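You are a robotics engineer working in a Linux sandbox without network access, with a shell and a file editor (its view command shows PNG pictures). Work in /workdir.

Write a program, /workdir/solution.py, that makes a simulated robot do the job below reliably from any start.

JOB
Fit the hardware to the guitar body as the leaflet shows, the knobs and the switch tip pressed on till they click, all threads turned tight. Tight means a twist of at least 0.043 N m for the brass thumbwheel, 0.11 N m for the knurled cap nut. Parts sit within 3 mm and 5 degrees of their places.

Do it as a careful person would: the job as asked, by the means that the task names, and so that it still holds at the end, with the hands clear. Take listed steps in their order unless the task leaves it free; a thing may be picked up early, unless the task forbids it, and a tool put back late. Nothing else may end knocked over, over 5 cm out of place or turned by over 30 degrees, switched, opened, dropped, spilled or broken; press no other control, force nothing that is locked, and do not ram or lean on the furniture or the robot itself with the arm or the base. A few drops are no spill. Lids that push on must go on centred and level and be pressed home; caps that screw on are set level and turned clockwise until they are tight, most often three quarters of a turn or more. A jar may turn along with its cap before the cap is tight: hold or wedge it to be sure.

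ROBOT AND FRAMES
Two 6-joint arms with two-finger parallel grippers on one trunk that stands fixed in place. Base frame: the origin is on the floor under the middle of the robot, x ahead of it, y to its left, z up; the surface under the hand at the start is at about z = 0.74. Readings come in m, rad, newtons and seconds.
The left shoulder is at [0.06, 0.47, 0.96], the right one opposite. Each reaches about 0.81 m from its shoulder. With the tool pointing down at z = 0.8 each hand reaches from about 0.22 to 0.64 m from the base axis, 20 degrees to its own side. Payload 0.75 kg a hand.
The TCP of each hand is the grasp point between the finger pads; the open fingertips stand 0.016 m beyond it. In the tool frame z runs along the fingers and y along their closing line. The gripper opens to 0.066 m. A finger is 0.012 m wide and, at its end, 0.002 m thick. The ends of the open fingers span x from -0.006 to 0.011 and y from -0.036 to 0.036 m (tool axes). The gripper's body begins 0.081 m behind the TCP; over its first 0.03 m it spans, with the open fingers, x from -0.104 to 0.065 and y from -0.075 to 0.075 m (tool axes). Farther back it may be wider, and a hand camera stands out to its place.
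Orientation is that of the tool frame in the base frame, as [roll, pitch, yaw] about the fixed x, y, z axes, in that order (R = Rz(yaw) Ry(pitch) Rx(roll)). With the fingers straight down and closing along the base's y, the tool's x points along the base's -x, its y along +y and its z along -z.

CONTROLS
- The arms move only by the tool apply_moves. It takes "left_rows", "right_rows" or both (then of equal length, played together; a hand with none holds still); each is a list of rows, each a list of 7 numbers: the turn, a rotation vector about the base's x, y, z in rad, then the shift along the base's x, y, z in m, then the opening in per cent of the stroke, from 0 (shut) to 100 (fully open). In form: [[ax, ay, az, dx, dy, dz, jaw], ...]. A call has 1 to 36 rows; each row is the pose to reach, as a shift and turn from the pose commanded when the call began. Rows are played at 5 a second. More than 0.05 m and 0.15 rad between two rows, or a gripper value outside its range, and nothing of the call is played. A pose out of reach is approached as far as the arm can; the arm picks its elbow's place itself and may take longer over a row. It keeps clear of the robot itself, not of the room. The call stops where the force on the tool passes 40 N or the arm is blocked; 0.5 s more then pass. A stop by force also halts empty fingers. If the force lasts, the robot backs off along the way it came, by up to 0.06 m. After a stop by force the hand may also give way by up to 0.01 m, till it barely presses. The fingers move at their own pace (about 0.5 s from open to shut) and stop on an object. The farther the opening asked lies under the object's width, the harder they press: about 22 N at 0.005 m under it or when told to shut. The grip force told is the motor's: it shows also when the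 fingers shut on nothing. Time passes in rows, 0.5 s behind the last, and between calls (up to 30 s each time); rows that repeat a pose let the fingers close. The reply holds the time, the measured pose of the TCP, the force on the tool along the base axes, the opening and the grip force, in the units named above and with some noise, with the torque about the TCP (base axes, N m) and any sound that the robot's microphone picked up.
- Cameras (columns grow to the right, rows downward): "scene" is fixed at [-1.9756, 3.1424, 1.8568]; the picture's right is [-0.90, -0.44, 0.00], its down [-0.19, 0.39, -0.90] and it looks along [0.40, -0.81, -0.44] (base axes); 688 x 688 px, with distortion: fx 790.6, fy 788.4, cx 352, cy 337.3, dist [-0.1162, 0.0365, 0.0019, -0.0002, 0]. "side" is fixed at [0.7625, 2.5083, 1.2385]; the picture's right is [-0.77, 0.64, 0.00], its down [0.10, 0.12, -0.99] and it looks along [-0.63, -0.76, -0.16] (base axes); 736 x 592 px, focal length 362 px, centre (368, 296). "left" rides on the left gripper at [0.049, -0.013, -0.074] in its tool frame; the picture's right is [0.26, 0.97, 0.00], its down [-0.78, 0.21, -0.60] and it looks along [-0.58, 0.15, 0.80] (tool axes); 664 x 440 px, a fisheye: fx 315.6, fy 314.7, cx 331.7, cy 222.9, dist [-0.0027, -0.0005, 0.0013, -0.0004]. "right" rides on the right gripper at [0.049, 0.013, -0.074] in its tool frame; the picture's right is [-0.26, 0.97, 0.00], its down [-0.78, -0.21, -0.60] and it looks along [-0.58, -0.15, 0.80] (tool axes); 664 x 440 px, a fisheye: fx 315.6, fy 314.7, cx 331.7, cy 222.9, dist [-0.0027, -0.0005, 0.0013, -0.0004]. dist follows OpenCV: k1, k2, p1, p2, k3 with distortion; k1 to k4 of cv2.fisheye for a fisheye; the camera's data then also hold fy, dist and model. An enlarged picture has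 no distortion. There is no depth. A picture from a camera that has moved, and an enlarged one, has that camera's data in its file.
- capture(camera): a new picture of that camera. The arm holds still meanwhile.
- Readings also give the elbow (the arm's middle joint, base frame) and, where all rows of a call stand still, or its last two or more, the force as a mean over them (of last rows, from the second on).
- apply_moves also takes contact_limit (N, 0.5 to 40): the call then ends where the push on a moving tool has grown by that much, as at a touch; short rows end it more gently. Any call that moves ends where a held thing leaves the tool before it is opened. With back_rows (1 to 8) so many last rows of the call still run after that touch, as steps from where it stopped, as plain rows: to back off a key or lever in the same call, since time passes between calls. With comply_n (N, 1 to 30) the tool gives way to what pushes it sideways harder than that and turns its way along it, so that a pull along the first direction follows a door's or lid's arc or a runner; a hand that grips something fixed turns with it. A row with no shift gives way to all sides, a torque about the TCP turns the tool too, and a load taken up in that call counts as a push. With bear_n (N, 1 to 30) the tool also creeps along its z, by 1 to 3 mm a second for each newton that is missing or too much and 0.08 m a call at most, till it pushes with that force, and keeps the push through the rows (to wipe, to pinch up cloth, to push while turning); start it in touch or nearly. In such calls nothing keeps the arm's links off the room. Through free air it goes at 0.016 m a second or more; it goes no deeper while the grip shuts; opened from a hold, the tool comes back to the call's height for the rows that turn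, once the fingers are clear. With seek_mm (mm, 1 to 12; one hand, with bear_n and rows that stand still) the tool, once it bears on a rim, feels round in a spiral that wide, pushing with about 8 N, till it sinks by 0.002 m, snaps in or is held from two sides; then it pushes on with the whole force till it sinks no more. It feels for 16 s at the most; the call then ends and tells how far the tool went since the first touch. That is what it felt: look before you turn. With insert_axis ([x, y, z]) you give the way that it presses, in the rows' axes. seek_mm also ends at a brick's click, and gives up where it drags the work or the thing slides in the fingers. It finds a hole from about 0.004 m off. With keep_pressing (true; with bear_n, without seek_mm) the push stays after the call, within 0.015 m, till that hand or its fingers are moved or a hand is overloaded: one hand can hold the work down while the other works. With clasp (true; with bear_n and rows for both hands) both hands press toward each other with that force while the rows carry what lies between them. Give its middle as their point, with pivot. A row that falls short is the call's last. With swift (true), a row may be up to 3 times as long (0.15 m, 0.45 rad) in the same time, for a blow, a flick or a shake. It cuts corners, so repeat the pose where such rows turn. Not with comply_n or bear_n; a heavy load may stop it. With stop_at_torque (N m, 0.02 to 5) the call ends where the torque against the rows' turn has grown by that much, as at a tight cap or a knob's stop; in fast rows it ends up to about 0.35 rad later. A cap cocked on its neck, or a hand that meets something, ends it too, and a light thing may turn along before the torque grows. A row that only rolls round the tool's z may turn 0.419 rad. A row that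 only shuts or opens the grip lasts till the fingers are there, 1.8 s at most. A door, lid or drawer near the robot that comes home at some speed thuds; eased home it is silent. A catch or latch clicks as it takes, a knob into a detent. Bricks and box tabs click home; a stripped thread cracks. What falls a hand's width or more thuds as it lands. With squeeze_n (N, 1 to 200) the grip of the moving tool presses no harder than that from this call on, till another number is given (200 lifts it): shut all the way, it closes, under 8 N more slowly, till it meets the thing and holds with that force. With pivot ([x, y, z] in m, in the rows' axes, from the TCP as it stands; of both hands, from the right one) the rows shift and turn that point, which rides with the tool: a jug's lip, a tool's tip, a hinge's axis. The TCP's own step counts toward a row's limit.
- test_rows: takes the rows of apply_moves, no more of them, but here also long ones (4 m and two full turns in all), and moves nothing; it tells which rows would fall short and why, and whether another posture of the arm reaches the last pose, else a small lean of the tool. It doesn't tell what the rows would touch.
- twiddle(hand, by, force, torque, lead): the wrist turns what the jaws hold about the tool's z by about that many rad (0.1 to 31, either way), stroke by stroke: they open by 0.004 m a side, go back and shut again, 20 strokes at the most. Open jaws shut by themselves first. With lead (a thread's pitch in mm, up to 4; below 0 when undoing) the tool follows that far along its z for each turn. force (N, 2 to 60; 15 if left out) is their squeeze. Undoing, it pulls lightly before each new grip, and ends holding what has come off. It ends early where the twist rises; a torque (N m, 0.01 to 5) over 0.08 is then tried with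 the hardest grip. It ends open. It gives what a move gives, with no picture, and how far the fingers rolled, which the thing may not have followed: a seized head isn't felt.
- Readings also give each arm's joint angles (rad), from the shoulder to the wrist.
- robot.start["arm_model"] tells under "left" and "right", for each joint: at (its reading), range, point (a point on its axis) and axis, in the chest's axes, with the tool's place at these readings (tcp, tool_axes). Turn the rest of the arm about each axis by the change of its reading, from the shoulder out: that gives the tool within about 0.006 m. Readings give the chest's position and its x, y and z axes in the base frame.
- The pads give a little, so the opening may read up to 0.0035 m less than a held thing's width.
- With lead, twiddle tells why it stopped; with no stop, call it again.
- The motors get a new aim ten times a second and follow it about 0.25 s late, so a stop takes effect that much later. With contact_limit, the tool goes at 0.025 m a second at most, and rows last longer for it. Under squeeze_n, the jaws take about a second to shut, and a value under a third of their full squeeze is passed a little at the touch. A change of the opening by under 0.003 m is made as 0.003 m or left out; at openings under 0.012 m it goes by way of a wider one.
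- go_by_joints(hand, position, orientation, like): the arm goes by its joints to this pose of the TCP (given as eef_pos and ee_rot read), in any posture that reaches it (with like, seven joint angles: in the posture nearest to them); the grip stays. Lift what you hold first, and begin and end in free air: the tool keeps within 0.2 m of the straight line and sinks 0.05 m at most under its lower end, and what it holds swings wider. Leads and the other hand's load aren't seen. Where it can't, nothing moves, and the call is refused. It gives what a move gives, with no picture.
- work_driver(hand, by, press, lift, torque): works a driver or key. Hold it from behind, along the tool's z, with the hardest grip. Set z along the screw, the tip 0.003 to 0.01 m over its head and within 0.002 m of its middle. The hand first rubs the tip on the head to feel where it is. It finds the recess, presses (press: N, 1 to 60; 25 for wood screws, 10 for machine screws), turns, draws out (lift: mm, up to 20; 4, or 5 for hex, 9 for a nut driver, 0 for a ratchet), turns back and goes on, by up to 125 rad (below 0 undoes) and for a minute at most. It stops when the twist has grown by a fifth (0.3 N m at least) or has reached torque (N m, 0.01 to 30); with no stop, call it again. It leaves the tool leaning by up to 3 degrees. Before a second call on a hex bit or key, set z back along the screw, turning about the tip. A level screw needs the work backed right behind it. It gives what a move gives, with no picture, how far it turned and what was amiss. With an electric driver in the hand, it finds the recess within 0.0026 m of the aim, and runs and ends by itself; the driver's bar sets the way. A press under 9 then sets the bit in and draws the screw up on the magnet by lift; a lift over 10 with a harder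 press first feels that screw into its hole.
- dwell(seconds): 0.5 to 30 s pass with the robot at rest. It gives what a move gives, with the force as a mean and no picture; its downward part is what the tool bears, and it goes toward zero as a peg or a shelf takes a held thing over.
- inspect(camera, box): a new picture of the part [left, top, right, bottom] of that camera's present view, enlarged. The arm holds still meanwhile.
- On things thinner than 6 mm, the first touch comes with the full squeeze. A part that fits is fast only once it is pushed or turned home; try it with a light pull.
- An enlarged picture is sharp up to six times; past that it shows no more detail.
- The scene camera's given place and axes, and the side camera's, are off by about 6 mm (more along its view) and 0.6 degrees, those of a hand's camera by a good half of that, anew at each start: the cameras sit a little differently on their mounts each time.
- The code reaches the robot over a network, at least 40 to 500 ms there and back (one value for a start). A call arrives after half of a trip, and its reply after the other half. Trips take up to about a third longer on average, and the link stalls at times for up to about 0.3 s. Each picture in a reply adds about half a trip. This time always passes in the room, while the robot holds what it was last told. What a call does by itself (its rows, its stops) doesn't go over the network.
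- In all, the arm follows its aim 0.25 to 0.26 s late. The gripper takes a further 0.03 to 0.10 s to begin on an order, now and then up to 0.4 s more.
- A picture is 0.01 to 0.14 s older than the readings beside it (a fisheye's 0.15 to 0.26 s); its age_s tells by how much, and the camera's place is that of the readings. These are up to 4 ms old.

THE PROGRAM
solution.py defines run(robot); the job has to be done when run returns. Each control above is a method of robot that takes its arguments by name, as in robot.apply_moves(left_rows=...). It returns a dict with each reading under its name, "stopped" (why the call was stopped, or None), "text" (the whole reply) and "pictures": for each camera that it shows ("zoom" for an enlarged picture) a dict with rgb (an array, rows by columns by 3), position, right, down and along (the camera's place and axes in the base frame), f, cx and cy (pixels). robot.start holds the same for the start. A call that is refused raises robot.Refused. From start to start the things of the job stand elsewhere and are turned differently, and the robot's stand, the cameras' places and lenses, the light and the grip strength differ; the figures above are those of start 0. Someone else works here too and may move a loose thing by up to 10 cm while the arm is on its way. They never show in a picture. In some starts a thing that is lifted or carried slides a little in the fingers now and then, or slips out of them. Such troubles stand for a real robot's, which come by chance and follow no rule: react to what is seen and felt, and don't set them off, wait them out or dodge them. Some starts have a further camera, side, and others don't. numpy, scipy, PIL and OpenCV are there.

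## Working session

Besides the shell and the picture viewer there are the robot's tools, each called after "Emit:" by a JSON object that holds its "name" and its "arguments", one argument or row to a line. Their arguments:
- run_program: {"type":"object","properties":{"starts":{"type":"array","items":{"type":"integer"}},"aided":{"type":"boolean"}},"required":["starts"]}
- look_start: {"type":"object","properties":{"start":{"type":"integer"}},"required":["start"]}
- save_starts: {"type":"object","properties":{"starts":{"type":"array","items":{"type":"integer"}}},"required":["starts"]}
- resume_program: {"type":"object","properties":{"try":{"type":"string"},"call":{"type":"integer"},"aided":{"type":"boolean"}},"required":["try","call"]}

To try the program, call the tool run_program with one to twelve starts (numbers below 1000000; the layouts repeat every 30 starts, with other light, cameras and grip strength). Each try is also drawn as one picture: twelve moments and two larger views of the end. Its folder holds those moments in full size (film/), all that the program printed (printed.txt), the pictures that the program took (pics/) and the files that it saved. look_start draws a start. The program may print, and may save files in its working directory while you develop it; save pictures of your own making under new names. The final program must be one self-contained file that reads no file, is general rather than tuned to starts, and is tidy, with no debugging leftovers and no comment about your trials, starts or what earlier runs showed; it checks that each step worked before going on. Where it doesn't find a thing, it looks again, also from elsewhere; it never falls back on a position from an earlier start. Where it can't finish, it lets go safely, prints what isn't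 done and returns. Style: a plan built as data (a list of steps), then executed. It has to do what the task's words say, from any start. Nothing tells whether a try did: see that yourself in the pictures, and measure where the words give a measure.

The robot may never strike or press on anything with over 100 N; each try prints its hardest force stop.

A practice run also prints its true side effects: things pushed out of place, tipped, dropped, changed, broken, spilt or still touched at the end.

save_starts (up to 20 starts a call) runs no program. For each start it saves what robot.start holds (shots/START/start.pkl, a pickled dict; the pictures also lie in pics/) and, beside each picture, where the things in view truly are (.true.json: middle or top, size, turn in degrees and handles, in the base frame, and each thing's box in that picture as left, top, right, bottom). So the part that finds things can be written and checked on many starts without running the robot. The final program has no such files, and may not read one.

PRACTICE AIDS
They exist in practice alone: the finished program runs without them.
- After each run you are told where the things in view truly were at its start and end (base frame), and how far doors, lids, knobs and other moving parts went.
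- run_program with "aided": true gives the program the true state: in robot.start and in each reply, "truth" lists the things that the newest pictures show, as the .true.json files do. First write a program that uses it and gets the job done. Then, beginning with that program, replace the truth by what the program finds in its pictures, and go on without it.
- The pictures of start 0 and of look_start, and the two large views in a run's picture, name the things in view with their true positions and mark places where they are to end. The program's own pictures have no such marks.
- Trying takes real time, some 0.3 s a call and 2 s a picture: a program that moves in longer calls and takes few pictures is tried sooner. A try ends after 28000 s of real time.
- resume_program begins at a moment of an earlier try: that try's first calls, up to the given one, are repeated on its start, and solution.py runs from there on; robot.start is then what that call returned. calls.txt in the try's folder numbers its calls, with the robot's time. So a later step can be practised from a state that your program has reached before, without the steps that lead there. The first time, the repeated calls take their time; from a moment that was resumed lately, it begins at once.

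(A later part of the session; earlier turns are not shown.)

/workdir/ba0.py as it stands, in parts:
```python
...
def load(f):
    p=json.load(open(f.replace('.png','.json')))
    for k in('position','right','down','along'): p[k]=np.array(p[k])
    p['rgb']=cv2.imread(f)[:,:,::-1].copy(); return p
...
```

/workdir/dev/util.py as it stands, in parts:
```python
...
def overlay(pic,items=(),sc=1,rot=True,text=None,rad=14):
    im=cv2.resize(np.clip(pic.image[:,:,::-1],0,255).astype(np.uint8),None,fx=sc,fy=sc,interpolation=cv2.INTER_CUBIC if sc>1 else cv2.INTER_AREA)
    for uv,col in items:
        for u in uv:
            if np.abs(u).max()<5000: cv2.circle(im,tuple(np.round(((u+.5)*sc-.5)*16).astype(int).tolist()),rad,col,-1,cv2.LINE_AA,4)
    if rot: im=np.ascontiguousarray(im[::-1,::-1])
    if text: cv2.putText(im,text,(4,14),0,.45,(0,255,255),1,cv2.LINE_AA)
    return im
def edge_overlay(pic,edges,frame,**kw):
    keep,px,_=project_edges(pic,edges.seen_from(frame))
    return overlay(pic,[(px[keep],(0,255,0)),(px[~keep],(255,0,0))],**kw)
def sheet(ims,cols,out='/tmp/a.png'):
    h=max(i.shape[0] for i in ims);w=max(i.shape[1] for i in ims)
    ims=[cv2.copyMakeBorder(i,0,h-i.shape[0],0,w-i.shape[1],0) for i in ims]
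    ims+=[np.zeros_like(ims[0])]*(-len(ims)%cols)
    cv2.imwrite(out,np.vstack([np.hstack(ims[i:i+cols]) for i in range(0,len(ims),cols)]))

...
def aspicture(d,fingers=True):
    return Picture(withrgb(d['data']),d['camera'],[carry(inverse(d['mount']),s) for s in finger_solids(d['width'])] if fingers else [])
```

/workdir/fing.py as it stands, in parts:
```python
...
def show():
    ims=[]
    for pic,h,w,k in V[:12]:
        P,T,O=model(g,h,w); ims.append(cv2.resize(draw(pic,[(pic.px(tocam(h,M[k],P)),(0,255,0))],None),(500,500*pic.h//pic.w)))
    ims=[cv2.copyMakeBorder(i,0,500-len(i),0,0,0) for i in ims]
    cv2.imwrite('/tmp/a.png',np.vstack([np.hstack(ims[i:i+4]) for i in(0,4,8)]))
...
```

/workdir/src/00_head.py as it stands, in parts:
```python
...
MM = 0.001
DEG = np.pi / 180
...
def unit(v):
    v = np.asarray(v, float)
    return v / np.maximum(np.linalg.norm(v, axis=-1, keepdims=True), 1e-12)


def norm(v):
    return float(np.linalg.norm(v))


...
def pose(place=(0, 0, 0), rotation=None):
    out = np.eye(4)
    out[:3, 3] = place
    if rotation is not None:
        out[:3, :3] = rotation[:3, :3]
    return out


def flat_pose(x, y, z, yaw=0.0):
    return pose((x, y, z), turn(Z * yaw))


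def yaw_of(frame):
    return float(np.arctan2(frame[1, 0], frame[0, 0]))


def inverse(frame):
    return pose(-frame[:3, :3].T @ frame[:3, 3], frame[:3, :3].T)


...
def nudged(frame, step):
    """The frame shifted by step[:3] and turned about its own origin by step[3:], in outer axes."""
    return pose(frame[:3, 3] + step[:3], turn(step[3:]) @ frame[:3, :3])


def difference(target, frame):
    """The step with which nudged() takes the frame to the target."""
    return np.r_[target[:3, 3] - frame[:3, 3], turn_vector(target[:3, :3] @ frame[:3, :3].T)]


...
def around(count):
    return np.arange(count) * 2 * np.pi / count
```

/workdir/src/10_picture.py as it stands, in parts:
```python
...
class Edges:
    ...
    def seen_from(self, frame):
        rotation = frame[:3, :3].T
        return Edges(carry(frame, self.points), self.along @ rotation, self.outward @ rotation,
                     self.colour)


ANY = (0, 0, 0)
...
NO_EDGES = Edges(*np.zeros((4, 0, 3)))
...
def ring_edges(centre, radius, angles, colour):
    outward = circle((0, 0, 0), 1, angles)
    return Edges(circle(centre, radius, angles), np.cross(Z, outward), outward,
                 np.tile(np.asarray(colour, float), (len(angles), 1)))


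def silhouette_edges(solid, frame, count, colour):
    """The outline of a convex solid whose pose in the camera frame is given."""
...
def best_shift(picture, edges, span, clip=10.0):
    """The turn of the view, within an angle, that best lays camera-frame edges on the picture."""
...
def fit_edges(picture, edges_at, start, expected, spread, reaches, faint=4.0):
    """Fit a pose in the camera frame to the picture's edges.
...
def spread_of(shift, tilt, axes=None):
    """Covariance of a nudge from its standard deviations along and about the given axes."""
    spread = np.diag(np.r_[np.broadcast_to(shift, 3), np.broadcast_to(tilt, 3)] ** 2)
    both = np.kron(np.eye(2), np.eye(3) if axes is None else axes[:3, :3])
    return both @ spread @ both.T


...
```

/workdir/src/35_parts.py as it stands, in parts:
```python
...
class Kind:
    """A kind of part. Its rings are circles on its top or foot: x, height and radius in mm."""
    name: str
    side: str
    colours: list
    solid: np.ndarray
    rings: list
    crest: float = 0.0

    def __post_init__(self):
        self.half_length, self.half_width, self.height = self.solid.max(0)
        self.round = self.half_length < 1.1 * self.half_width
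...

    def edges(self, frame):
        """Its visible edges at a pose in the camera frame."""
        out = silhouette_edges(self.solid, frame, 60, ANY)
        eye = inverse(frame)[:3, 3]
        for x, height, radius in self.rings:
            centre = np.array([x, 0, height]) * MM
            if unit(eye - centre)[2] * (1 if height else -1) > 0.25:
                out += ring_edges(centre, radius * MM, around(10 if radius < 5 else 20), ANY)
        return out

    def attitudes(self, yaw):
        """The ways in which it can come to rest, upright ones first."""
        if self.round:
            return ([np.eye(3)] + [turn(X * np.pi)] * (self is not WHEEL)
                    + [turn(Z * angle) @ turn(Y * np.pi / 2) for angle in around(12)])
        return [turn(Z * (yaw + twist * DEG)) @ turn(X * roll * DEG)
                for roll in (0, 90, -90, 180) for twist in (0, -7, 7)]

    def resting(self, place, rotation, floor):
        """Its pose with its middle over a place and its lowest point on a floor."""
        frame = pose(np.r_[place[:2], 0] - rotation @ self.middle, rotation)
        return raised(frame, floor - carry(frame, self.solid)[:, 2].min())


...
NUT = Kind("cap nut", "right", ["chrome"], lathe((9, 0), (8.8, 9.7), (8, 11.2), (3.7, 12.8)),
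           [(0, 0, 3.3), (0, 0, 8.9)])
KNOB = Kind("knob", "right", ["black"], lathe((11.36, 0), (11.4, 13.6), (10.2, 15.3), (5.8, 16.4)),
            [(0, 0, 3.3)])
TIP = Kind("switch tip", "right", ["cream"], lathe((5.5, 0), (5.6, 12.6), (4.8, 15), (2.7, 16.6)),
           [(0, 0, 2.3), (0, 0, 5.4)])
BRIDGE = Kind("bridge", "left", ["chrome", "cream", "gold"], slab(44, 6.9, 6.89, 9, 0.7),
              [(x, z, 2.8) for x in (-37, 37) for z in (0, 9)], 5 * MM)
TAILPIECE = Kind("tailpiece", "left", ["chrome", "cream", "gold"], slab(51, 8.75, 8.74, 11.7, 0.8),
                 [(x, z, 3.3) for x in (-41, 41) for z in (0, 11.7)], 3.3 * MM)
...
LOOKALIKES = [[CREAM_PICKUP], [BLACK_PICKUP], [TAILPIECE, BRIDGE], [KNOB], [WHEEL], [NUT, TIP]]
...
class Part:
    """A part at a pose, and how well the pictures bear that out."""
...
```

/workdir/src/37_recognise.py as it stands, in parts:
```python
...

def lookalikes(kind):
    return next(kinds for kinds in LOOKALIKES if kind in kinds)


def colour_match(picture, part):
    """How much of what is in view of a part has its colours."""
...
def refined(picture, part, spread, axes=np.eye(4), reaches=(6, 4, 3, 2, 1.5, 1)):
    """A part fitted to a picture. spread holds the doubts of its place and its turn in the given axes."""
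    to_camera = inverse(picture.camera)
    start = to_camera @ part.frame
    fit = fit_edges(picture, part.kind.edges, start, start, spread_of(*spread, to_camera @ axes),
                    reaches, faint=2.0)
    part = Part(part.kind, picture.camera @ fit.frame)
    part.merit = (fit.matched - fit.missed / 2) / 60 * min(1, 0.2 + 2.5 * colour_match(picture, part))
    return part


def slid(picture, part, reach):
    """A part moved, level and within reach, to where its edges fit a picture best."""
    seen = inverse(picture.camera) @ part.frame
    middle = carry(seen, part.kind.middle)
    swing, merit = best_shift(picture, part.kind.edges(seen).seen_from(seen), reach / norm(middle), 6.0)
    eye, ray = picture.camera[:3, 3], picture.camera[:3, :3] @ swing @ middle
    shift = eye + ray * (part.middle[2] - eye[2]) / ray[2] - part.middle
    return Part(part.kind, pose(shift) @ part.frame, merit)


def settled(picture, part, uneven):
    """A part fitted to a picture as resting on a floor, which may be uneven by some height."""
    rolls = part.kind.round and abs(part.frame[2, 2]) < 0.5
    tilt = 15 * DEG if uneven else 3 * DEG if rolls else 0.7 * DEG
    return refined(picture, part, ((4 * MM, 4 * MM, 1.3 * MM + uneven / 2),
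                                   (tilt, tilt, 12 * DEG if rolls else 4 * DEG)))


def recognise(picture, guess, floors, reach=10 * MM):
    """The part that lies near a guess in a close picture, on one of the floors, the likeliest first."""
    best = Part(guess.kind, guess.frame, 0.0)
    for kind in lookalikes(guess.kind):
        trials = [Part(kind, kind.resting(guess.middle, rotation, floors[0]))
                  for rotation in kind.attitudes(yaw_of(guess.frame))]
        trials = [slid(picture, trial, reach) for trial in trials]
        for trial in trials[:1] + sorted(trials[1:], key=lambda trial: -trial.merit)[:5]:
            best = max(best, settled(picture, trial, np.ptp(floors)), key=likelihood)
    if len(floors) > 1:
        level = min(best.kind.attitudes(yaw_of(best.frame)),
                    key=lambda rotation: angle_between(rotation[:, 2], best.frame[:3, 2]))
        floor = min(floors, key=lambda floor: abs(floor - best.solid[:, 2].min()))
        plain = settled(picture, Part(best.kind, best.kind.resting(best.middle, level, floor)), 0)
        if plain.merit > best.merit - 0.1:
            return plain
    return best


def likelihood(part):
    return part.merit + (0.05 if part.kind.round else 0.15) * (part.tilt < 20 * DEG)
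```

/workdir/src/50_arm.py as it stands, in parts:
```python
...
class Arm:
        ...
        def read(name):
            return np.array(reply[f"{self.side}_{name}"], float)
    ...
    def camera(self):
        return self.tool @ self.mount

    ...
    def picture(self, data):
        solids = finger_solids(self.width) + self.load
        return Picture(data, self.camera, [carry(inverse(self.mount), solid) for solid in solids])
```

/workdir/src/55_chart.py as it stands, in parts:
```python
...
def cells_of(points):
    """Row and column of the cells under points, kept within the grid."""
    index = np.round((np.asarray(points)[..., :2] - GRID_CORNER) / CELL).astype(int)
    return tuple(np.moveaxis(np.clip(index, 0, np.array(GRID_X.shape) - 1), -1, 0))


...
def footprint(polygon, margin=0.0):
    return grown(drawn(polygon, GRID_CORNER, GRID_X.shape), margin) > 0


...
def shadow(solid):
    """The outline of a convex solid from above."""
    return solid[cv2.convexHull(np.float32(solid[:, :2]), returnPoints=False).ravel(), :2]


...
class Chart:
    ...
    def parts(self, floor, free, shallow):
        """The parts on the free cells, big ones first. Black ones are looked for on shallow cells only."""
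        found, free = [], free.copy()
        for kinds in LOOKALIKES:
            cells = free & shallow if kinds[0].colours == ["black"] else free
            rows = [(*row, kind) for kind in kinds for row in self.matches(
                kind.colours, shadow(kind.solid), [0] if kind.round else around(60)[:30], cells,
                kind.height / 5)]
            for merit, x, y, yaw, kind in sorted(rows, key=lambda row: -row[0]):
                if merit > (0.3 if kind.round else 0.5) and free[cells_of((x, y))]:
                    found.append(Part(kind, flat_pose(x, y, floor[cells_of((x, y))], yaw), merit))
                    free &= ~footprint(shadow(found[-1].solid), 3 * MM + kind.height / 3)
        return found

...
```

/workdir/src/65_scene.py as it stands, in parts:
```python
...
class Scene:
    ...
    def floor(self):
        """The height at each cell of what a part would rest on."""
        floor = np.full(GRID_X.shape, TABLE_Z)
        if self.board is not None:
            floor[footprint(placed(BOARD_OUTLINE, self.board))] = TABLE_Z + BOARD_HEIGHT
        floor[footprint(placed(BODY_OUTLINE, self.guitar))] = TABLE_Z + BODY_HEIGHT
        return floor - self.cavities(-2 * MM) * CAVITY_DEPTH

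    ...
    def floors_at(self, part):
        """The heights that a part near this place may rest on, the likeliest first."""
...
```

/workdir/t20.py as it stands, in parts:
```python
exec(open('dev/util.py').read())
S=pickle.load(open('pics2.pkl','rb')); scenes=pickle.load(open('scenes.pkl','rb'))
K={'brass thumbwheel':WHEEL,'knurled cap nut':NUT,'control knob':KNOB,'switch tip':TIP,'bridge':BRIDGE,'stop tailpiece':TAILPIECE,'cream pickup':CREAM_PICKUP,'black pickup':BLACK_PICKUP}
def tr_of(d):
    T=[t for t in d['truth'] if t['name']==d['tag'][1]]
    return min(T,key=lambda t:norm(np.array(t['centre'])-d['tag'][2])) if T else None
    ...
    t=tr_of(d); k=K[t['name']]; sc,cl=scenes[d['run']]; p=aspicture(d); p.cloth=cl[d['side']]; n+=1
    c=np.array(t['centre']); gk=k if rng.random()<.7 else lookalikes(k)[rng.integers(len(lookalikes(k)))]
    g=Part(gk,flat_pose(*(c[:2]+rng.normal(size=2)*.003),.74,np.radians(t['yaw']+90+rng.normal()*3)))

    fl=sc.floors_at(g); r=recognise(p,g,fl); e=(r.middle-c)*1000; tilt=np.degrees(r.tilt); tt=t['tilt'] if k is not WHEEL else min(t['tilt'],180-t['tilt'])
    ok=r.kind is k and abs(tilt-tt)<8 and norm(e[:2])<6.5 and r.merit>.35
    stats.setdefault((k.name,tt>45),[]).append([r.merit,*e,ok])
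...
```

View /tmp/a.png

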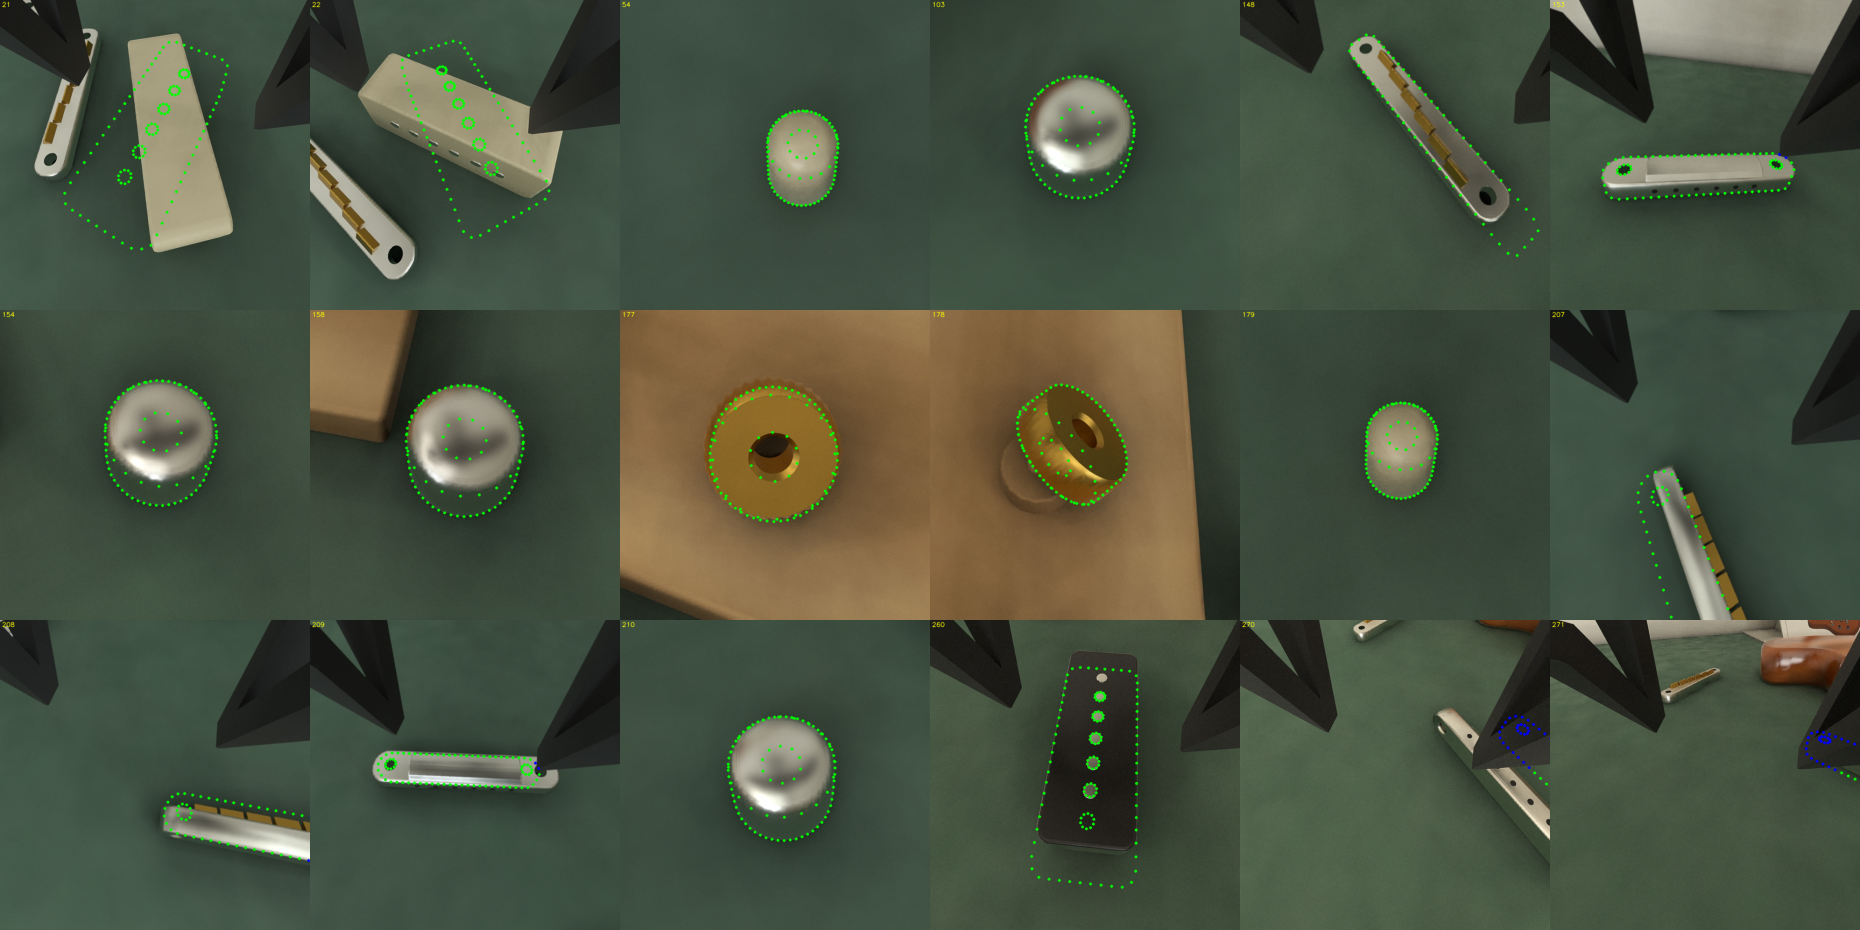

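```bash
cd /workdir; cat > t16.py <<'E'
exec(open('dev/util.py').read())
S=pickle.load(open('pics2.pkl','rb'))
ims=[]; c={}
for i,d in enumerate(S):
    if d['tag'] and d['tag'][0]=='held':
        n=d['tag'][1]; c[n]=c.get(n,0)+1
        if c[n]<=(2 if n in('bridge','stop tailpiece') else 1):
            im=overlay(aspicture(d)); im=cv2.resize(im,(380,380),interpolation=cv2.INTER_AREA); cv2.putText(im,f"{i} {n} {d['width']}",(2,12),0,.42,(0,255,255)); ims.append(im)
print(c); sheet(ims,5)
E
python3 t16.py
```

```text
{'cream pickup': 3, 'black pickup': 4, 'bridge': 4, 'control knob': 7, 'brass thumbwheel': 14, 'knurled cap nut': 6, 'stop tailpiece': 3}
```

View /tmp/a.png

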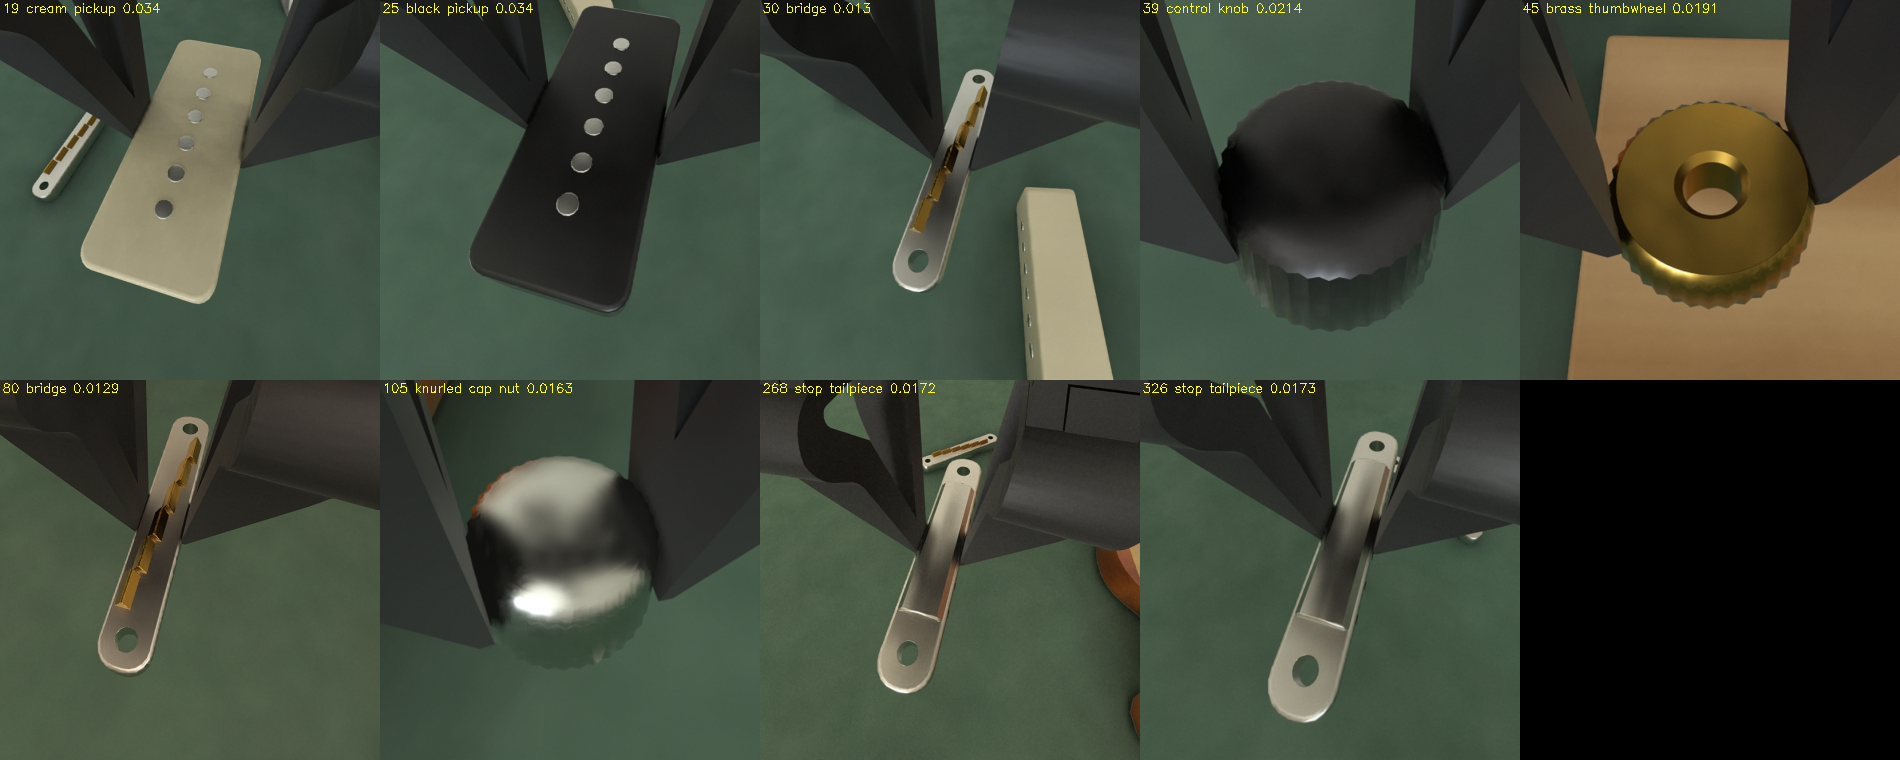

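```bash
cd /workdir; python3 - <<'E'
p='/workdir/src/35_parts.py'; s=open(p).read()
a=s.index('    def edges(self, frame)'); b=s.index('    def attitudes')
s=s[:a]+'''    def outline(self, frame):
        """Its outline at a pose in the camera frame. Chrome flanks mirror the table and hardly show."""
        from_above = unit(inverse(frame)[:3, 3])[2] > 0.4
        solid = self.solid[self.solid[:, 2] > 0] if self.crest and from_above else self.solid
        return silhouette_edges(solid, frame, 60, ANY)

    def marks(self, frame):
        """Those of its rings that face the camera."""
        out, eye = NO_EDGES, inverse(frame)[:3, 3]
        for x, height, radius in self.rings:
            centre = np.array([x, 0, height]) * MM
            if unit(eye - centre)[2] * (1 if height else -1) > 0.25:
                out += ring_edges(centre, radius * MM, around(12 if radius < 5 else 20), ANY)
        return out

    def edges(self, frame):
        return self.outline(frame) + self.marks(frame)

'''+s[b:]
s=s.replace("[(0, 0, 3.3), (0, 0, 8.9)])\nKNOB","[(0, 0, 3.3)])\nKNOB").replace("[(0, 0, 2.3), (0, 0, 5.4)])","[(0, 0, 2.3)])")
s=s.replace("for roll in (0, 90, -90, 180) for twist in (0, -7, 7)]","for roll in (0, 90, -90, 180)[:3 if self.crest else 4] for twist in (0, -6, 6)]")
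s=s.replace('''    """A kind of part. Its rings are circles on its top or foot: x, height and radius in mm."""''','''    """A kind of part. Its rings are circles on its top or foot: x, height and radius in mm.

    The crest is what stands up from the top of a chrome bar between its holes."""''')
open(p,'w').write(s)
p='/workdir/src/37_recognise.py'; s=open(p).read()
s=s.replace('''def lookalikes(kind):
    return next(kinds for kinds in LOOKALIKES if kind in kinds)


''','')
a=s.index('    part = Part(part.kind, picture.camera @ fit.frame)'); b=s.index('def slid')
s=s[:a]+'''    fixed = spread_of(0.01 * MM, 0.01 * DEG)
    outline, marks = (fit_edges(picture, edges_at, fit.frame, fit.frame, fixed, [1], faint)
                      for edges_at, faint in ((part.kind.outline, 2.0), (part.kind.marks, 3.5)))
    part = Part(part.kind, picture.camera @ fit.frame)
    part.merit = outline.share * min(1, outline.matched / 15)
    if marks.matched + marks.missed:
        part.merit += 0.6 * (marks.share - 0.5)
    part.merit *= min(1, 0.2 + 2.5 * colour_match(picture, part))
    return part


'''+s[b:]
s=s.replace('''def slid(picture, part, reach):''','''def slid(picture, part, edges_at, reach):''').replace("best_shift(picture, part.kind.edges(seen).seen_from(seen)","best_shift(picture, edges_at(seen).seen_from(seen)")
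s=s.replace('''    for kind in lookalikes(guess.kind):''','''    for kind in [NUT, TIP] if guess.kind in (NUT, TIP) else [guess.kind]:''')
s=s.replace('''        trials = [slid(picture, trial, reach) for trial in trials]
        for trial in trials[:1] + sorted(trials[1:], key=lambda trial: -trial.merit)[:5]:
''','''        ranked = sorted((slid(picture, trial, kind.edges, reach) for trial in trials),
                        key=lambda trial: -trial.merit)
        for trial in [slid(picture, trials[0], kind.outline, reach)] + ranked[:5]:
''')
s=s.replace("(0.05 if part.kind.round else 0.15) * (part.tilt < 20 * DEG)","0.05 * (part.tilt < 20 * DEG)").replace("best.merit - 0.1:","best.merit - 0.07:")
open(p,'w').write(s)
p='/workdir/src/55_chart.py'; s=open(p).read()
s=s.replace('''                    found.append(Part(kind, flat_pose(x, y, floor[cells_of((x, y))], yaw), merit))
                    free &= ~footprint(shadow(found[-1].solid), 3 * MM + kind.height / 3)
''','''                    part = Part(kind, flat_pose(x, y, floor[cells_of((x, y))], yaw), merit)
                    if kind.crest:
                        saddles = self.shares["gold"][footprint(shadow(part.solid), 2 * MM)].mean()
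                        part.kind = BRIDGE if saddles > 0.02 else TAILPIECE; print('gold',saddles)
                    found.append(part)
                    free &= ~footprint(shadow(part.solid), 3 * MM + kind.height / 3)
''')
open(p,'w').write(s)
E
sed -i 's/gk=k if rng.random()<.7 else lookalikes(k)\[rng.integers(len(lookalikes(k)))\]/gk=k/; s/r.merit>.35/r.merit>.5/; s/    fl=sc.floors_at(g)/    if not k.round and t["tilt"]>45 and i not in(82,83): continue\n    fl=sc.floors_at(g)/' t20.py; python3 t20.py; python3 t19.py | grep gold | tr '\n' ' '
```

```text
34 32 cap nut cap nut m 0.93 [-0.5 -1.3  0.3] 43 88 [0.75 0.74] col 0.73
82 37 bridge bridge m 0.50 [ 1.4  1.  -1.2] 90 90 [0.74] col 0.69
177 38 thumbwheel thumbwheel m 0.86 [ 1.1 -0.6 -3.4] 33 45 [0.756 0.75 ] col 0.78
178 38 thumbwheel thumbwheel m 0.81 [0.7 1.9 3.8] 99 45 [0.756 0.75 ] col 0.89
230 40 cap nut cap nut m 0.80 [-3.6 -0.9  0.4] 95 86 [0.74 0.75] col 0.78
322 51 black pickup black pickup m 0.83 [-0.2 -2.3  1.6] 89 0 [0.74] col 0.91
331 51 cap nut cap nut m 0.75 [ 2.6 -2.7 -9.7] 7 28 [0.75  0.756] col 0.91
332 51 cap nut cap nut m 0.67 [ 0.4 -0.3 -0.3] 16 28 [0.75  0.756] col 0.76
333 51 knob knob m 0.00 [-4.3 -0.6  0.2] 0 0 [0.74] col 0.00
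396 54 switch tip switch tip m 0.47 [-0.8  2.9  0.5] 91 89 [0.75] col 0.99
('cream pickup', False) 9 ok 9.0 merit [1.   1.12 1.19] e [-1.7 -0.2 -0.1] [0.6 0.7 0.4]
('black pickup', False) 11 ok 10.0 merit [0.65 0.87 0.96] e [-0.5 -0.5 -1.4] [1.  1.2 1.1]
('bridge', False) 9 ok 9.0 merit [0.62 1.06 1.21] e [-1.3 -0.2 -2. ] [1.7 1.2 0.8]
('tailpiece', False) 9 ok 9.0 merit [0.71 1.   1.12] e [-2.1 -0.3 -1.4] [0.9 0.8 0.9]
('cap nut', True) 10 ok 8.0 merit [0.62 0.68 0.77] e [-0.6 -1.4 -0.9] [1.4 1.4 5. ]
('cap nut', False) 16 ok 14.0 merit [0.67 0.82 0.84] e [ 0.3 -0.5 -0.6] [1.7 1.2 2.4]
('knob', False) 18 ok 17.0 merit [0.   0.84 0.9 ] e [-1.2 -0.4  0.2] [1.7 1.3 1.3]
('thumbwheel', False) 35 ok 33.0 merit [0.81 1.01 1.06] e [-1.2 -0.1  1.9] [1.3 1.  1.4]
('switch tip', False) 4 ok 4.0 merit [1. 1. 1.] e [-2.  -1.2 -0.9] [1.  1.2 1.2]
('bridge', True) 2 ok 1.0 merit [0.5  0.6  0.71] e [ 1.7  1.1 -0.7] [0.4 0.1 0.4]
('knob', True) 6 ok 6.0 merit [0.72 0.86 0.91] e [-0.5  0.1 -0. ] [0.6 0.5 0.7]
('switch tip', True) 6 ok 5.0 merit [0.47 0.97 0.98] e [-0.2 -0.3  0.9] [1.9 1.4 1.5]
1.5496478824750752
gold 4.3695486e-06 gold 0.0007583793 gold 0.00052817015 gold 0.004047786 gold 0.00011293248 gold 5.93145e-06 gold 6.0046714e-06 gold 6.144659e-05 gold 9.997865e-05 gold 0.00019953403 gold 1.8725163e-05 gold 0.0005751627 gold 1.7601984e-05 gold 0.0010048669 
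```

View /tmp/a.png

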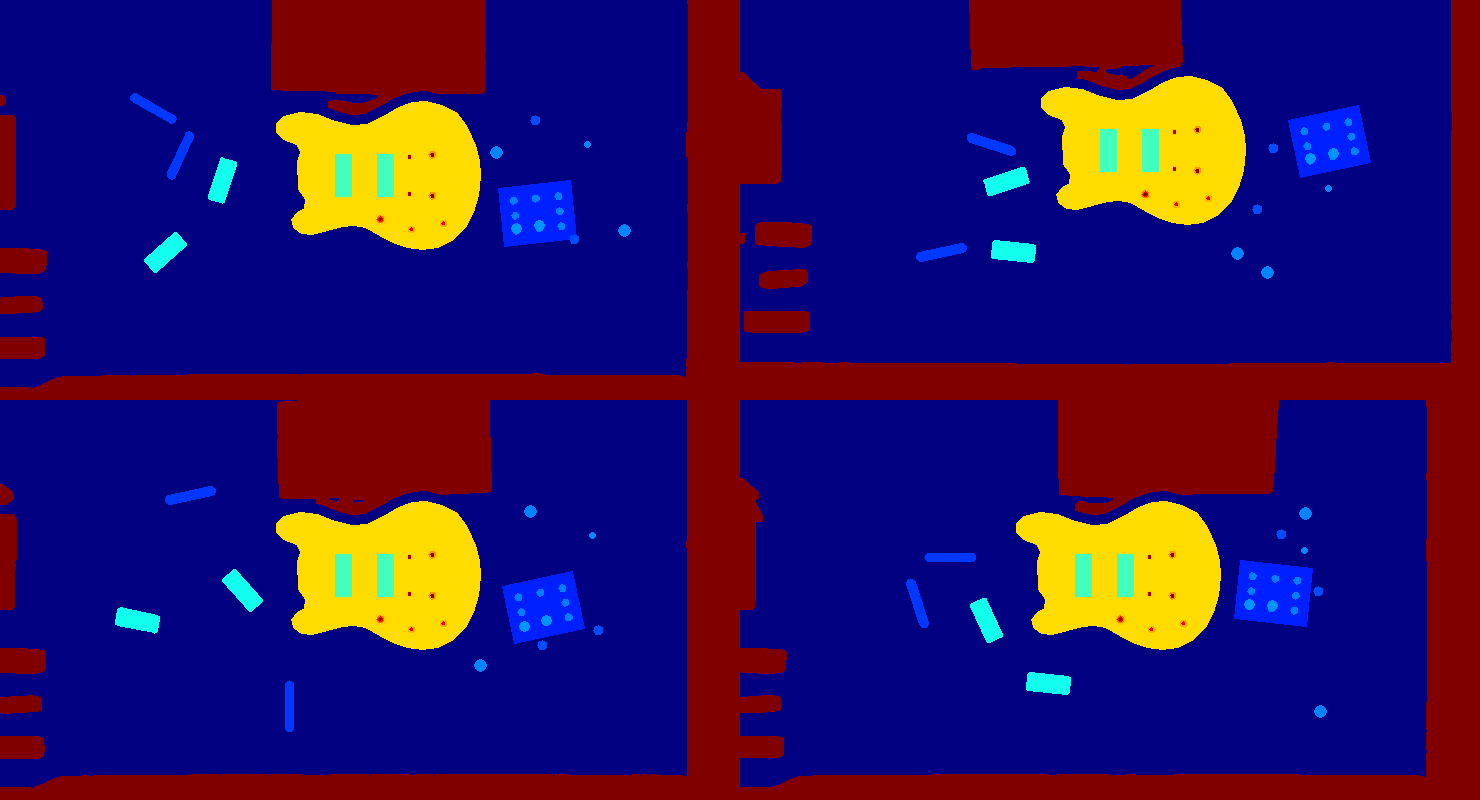

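```bash
cd /workdir; python3 - <<'E'
p='/workdir/src/37_recognise.py'; s=open(p).read()
s=s[:s.index('def settled')]+'''def settled(picture, part, uneven=0.0):
    """A part fitted to a picture as resting on a floor, which may be uneven by some height."""
    rolls = part.kind.round and abs(part.frame[2, 2]) < 0.5
    tilt = 15 * DEG if uneven else 3 * DEG if rolls else 0.7 * DEG
    part = refined(picture, part, ((4 * MM, 4 * MM, 1.3 * MM + uneven / 2),
                                   (tilt, tilt, 12 * DEG if rolls else 4 * DEG)))
    part.merit -= 0.12 * bool(uneven)
    return part


def likelihood(part):
    return part.merit + 0.06 * (part.tilt < 5 * DEG)


def readings(picture, guess, floors, reach):
    """What may lie near a guess in a close picture, on one of the floors: the likeliest parts."""
    found = []
    for kind in [NUT, TIP] if guess.kind in (NUT, TIP) else [guess.kind]:
        trials = [Part(kind, kind.resting(guess.middle, rotation, floors[0]))
                  for rotation in kind.attitudes(yaw_of(guess.frame))]
        trials = ([slid(picture, trials[0], kind.outline, reach)]
                  + sorted((slid(picture, trial, kind.edges, reach) for trial in trials),
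                           key=lambda trial: -trial.merit - 1.0 * (trial.tilt < DEG))[:5])
        for trial in trials:
            ray = trial.middle - picture.camera[:3, 3]
            for floor in floors:
                found.append(settled(picture, Part(kind, pose(ray * (floor - floors[0]) / ray[2]) @ trial.frame)))
            if len(floors) > 1:
                found.append(settled(picture, trial, np.ptp(floors)))
    return sorted(found, key=likelihood)[::-1]


def agreed(pictures, parts):
    """The one of several parts that fits all the pictures best."""
    def checked(part):
        fits = [refined(picture, part, (1 * MM, 3 * DEG), reaches=(4, 3, 2, 1)) for picture in pictures]
        middle = np.mean([fit.middle for fit in fits], 0)
        step = np.mean([difference(fit.frame, part.frame) for fit in fits], 0)
        scatter = max(norm(fit.middle - middle) for fit in fits)
        return Part(part.kind, nudged(part.frame, step), np.mean([fit.merit for fit in fits]) - 30 * scatter)

    return max(map(checked, parts), key=likelihood)


'''
open(p,'w').write(s)
p='/workdir/src/55_chart.py'; s=open(p).read()
s=s.replace('''saddles = self.shares["gold"][footprint(shadow(part.solid), 2 * MM)].mean()''','''yellow = self.shares["gold"] + self.shares["board"] + self.shares["cream"]
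                        saddles = yellow[footprint(shadow(part.solid))].mean()''')
open(p,'w').write(s)
s=open('/workdir/t20.py').read()
s=s.replace("r=recognise(p,g,fl);","""R=readings(p,g,fl,.01); r=R[0]; j=[j for j in(i-1,i+1) if S[j]['tag'] and S[j]['tag'][:2]==d['tag'][:2] and norm(S[j]['tag'][2]-d['tag'][2])<1e-4]
    if j:
        p2=aspicture(S[j[0]]); p2.cloth=p.cloth; r=agreed([p,p2],R[:3]+readings(p2,g,fl,.01)[:3]); print('  pair',i,'m %.2f'%r.merit,((r.middle-c)*1000).round(1),r.frame[:3,2].round(2),t['tilt'],'single',R[0].frame[:3,2].round(2)) if i<j[0] else 0
   """)
open('/workdir/t20.py','w').write(s)
E
python3 t19.py | grep gold | cut -c6-10| tr '\n' ' '; python3 t20.py
```

```text
0.018 0.286 0.033 0.283 0.316 0.024 0.024 0.283 0.038 0.272 0.037 0.312 0.041 0.335   pair 34 m 0.79 [-1.2 -1.5 -3.8] [-0.99 -0.1   0.01] 88 single [0.67 0.11 0.73]
  pair 47 m 1.03 [-2.9 -0.6  0.7] [0.01 0.   1.  ] 180 single [ 0. -0.  1.]
  pair 82 m 0.70 [1.6 1.2 0.8] [-0.98  0.21 -0.05] 90 single [-0.97  0.24 -0.  ]
  pair 95 m 0.80 [ 0.2 -0.4  0.1] [-0.48 -0.87  0.07] 86 single [-0.48 -0.88  0.05]
  pair 101 m 0.80 [-0.7  1.   3.9] [-0.05 -0.04  1.  ] 180 single [0.   0.01 1.  ]
  pair 107 m 0.95 [-1.4  0.8  1.1] [-0.84  0.54  0.04] 90 single [-0.54 -0.84 -0.06]
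  pair 113 m 1.05 [-1.1  0.5  4.2] [0.02 0.02 1.  ] 180 single [0.   0.01 1.  ]
  pair 115 m 0.99 [ 0.8 -0.1  1.6] [ 0.72  0.7  -0.01] 90 single [ 0.72  0.69 -0.03]
  pair 159 m 0.81 [-0.3  0.   1.3] [-0.88 -0.47  0.07] 88 single [-0.87 -0.49  0.08]
  pair 165 m 0.95 [-0.5  0.4  0.2] [-0.55  0.83  0.02] 88 single [-0.55  0.83  0.03]
  pair 177 m 0.63 [0.7 1.3 2.4] [-0.53 -0.83 -0.14] 45 single [-0.45 -0.29  0.84]
177 38 thumbwheel thumbwheel m 0.63 [0.7 1.3 2.4] 98 45 [0.756 0.75 ] col 0.87
178 38 thumbwheel thumbwheel m 0.64 [0.8 1.3 2.1] 83 45 [0.756 0.75 ] col 0.89
  pair 216 m 0.89 [-1.3  0.7 -0.6] [-0.12  0.99  0.05] 88 single [-0.08  0.99 -0.07]
  pair 222 m 0.97 [-3.   1.2  1.6] [0.02 0.01 1.  ] 180 single [ 0. -0.  1.]
  pair 228 m 1.04 [-2.7  0.6  1.1] [ 0.   -0.02  1.  ] 180 single [ 0.01 -0.    1.  ]
  pair 230 m 0.74 [-2.7 -0.3 -1. ] [ 0.   -1.    0.04] 86 single [ 0.05 -0.99 -0.09]
  pair 232 m 0.97 [-3.5 -1.4 -2. ] [-0.36  0.93  0.02] 89 single [-0.36  0.93  0.01]
  pair 281 m 1.05 [0.4 0.6 2.3] [ 0.01 -0.    1.  ] 180 single [ 0.01 -0.01  1.  ]
322 51 black pickup black pickup m 0.83 [-0.2 -2.3  1.6] 89 0 [0.74] col 0.91
  pair 329 m 0.79 [-0.4 -2.   1.2] [ 0.1  -0.99  0.08] 86 single [ 0.09 -0.99  0.09]
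  pair 331 m 0.61 [ 0.5 -1.9 -2.3] [-0.02  0.07  1.  ] 28 single [-0.01  0.01  1.  ]
331 51 cap nut cap nut m 0.61 [ 0.5 -1.9 -2.3] 4 28 [0.75  0.756] col 0.91
332 51 cap nut cap nut m 0.72 [ 0.4 -1.8 -3.2] 7 28 [0.75  0.756] col 0.77
333 51 knob knob m 0.00 [-4.3 -0.6  0.2] 0 0 [0.74] col 0.00
  pair 383 m 1.06 [-0.2  0.3  3.4] [ 0.01 -0.02  1.  ] 0 single [-0.   -0.01  1.  ]
  pair 395 m 0.48 [ 0.4 -0.2  1.4] [-0.56 -0.83  0.02] 89 single [-0.56 -0.83  0.02]
395 54 switch tip switch tip m 0.48 [ 0.4 -0.2  1.4] 89 89 [0.75] col 0.92
396 54 switch tip switch tip m 0.24 [-0.8  2.9  0.5] 91 89 [0.75] col 0.99
('cream pickup', False) 9 ok 9.0 merit [1.   1.13 1.19] e [-1.7 -0.2 -0.1] [0.6 0.7 0.4]
('black pickup', False) 11 ok 10.0 merit [0.65 0.87 0.96] e [-0.5 -0.5 -1.4] [1.  1.2 1.1]
('bridge', False) 9 ok 9.0 merit [0.62 1.06 1.21] e [-1.3 -0.2 -2. ] [1.7 1.2 0.8]
('tailpiece', False) 9 ok 9.0 merit [0.71 1.   1.12] e [-2.1 -0.3 -1.4] [0.9 0.8 0.9]
('cap nut', True) 10 ok 10.0 merit [0.74 0.79 0.79] e [-1.  -0.3  0. ] [0.8 1.  2.1]
('cap nut', False) 16 ok 14.0 merit [0.61 0.82 0.84] e [ 0.3 -0.8 -1. ] [1.5 1.2 1.3]
('knob', False) 18 ok 17.0 merit [0.   0.84 0.9 ] e [-1.2 -0.4  0.1] [1.7 1.3 1.3]
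('thumbwheel', False) 35 ok 33.0 merit [0.63 1.   1.03] e [-1.   0.3  2. ] [1.2 0.8 1. ]
('switch tip', False) 4 ok 4.0 merit [1. 1. 1.] e [-2.  -1.2 -0.9] [1.  1.2 1.2]
('bridge', True) 2 ok 2.0 merit [0.7  0.74 0.79] e [1.7 0.8 1. ] [0.1 0.3 0.3]
('knob', True) 6 ok 6.0 merit [0.8  0.83 0.89] e [-0.5  0.4 -0.1] [0.6 0.4 0.4]
('switch tip', True) 6 ok 4.0 merit [0.24 0.6  0.97] e [-0.2 -0.2  0.9] [1.8 1.4 1.6]
2.118646628467749
```

```bash
cd /workdir; sed -i "s/saddles > 0.02 else TAILPIECE; print('gold',saddles)/saddles > 0.15 else TAILPIECE/" src/55_chart.py; cat > t21.py <<'E'
exec(open('t20.py').read().split('rng=')[0])
ims=[]
for i in(395,396,331,332,322):
    d=S[i]; t=tr_of(d); k=K[t['name']]; sc,cl=scenes[d['run']]; p=aspicture(d); p.cloth=cl[d['side']]
    g=Part(k,flat_pose(*t['centre'][:2],.74,np.radians(t['yaw']+90))); R=readings(p,g,sc.floors_at(g),.01); r=R[0]
    print(i,[(round(x.merit,2),round(np.degrees(x.tilt))) for x in R[:6]])
    F=inverse(p.camera)@r.frame; ims.append(cv2.resize(edge_overlay(p,r.kind.edges(F),F,rad=30,text=str(i)),(380,380),interpolation=cv2.INTER_AREA))
sheet(ims,5)
E
python3 t21.py
```

```text
395 [(0.97, 89), (0.97, 89), (0.6, 94), (0.4, 0), (0.4, 0), (0.25, 91)]
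396 [(0.47, 90), (0.39, 90), (0.23, 88), (0.21, 88), (0.2, 90), (0.1, 90)]
331 [(0.83, 0), (0.83, 0), (0.57, 1), (0.57, 1), (0.58, 95), (0.58, 73)]
332 [(0.68, 94), (0.65, 84), (0.58, 0), (0.58, 0), (0.63, 16), (0.63, 16)]
322 [(0.8, 89), (0.68, 1), (0.68, 1), (0.68, 1), (0.67, 180), (-0.11, 1)]
```

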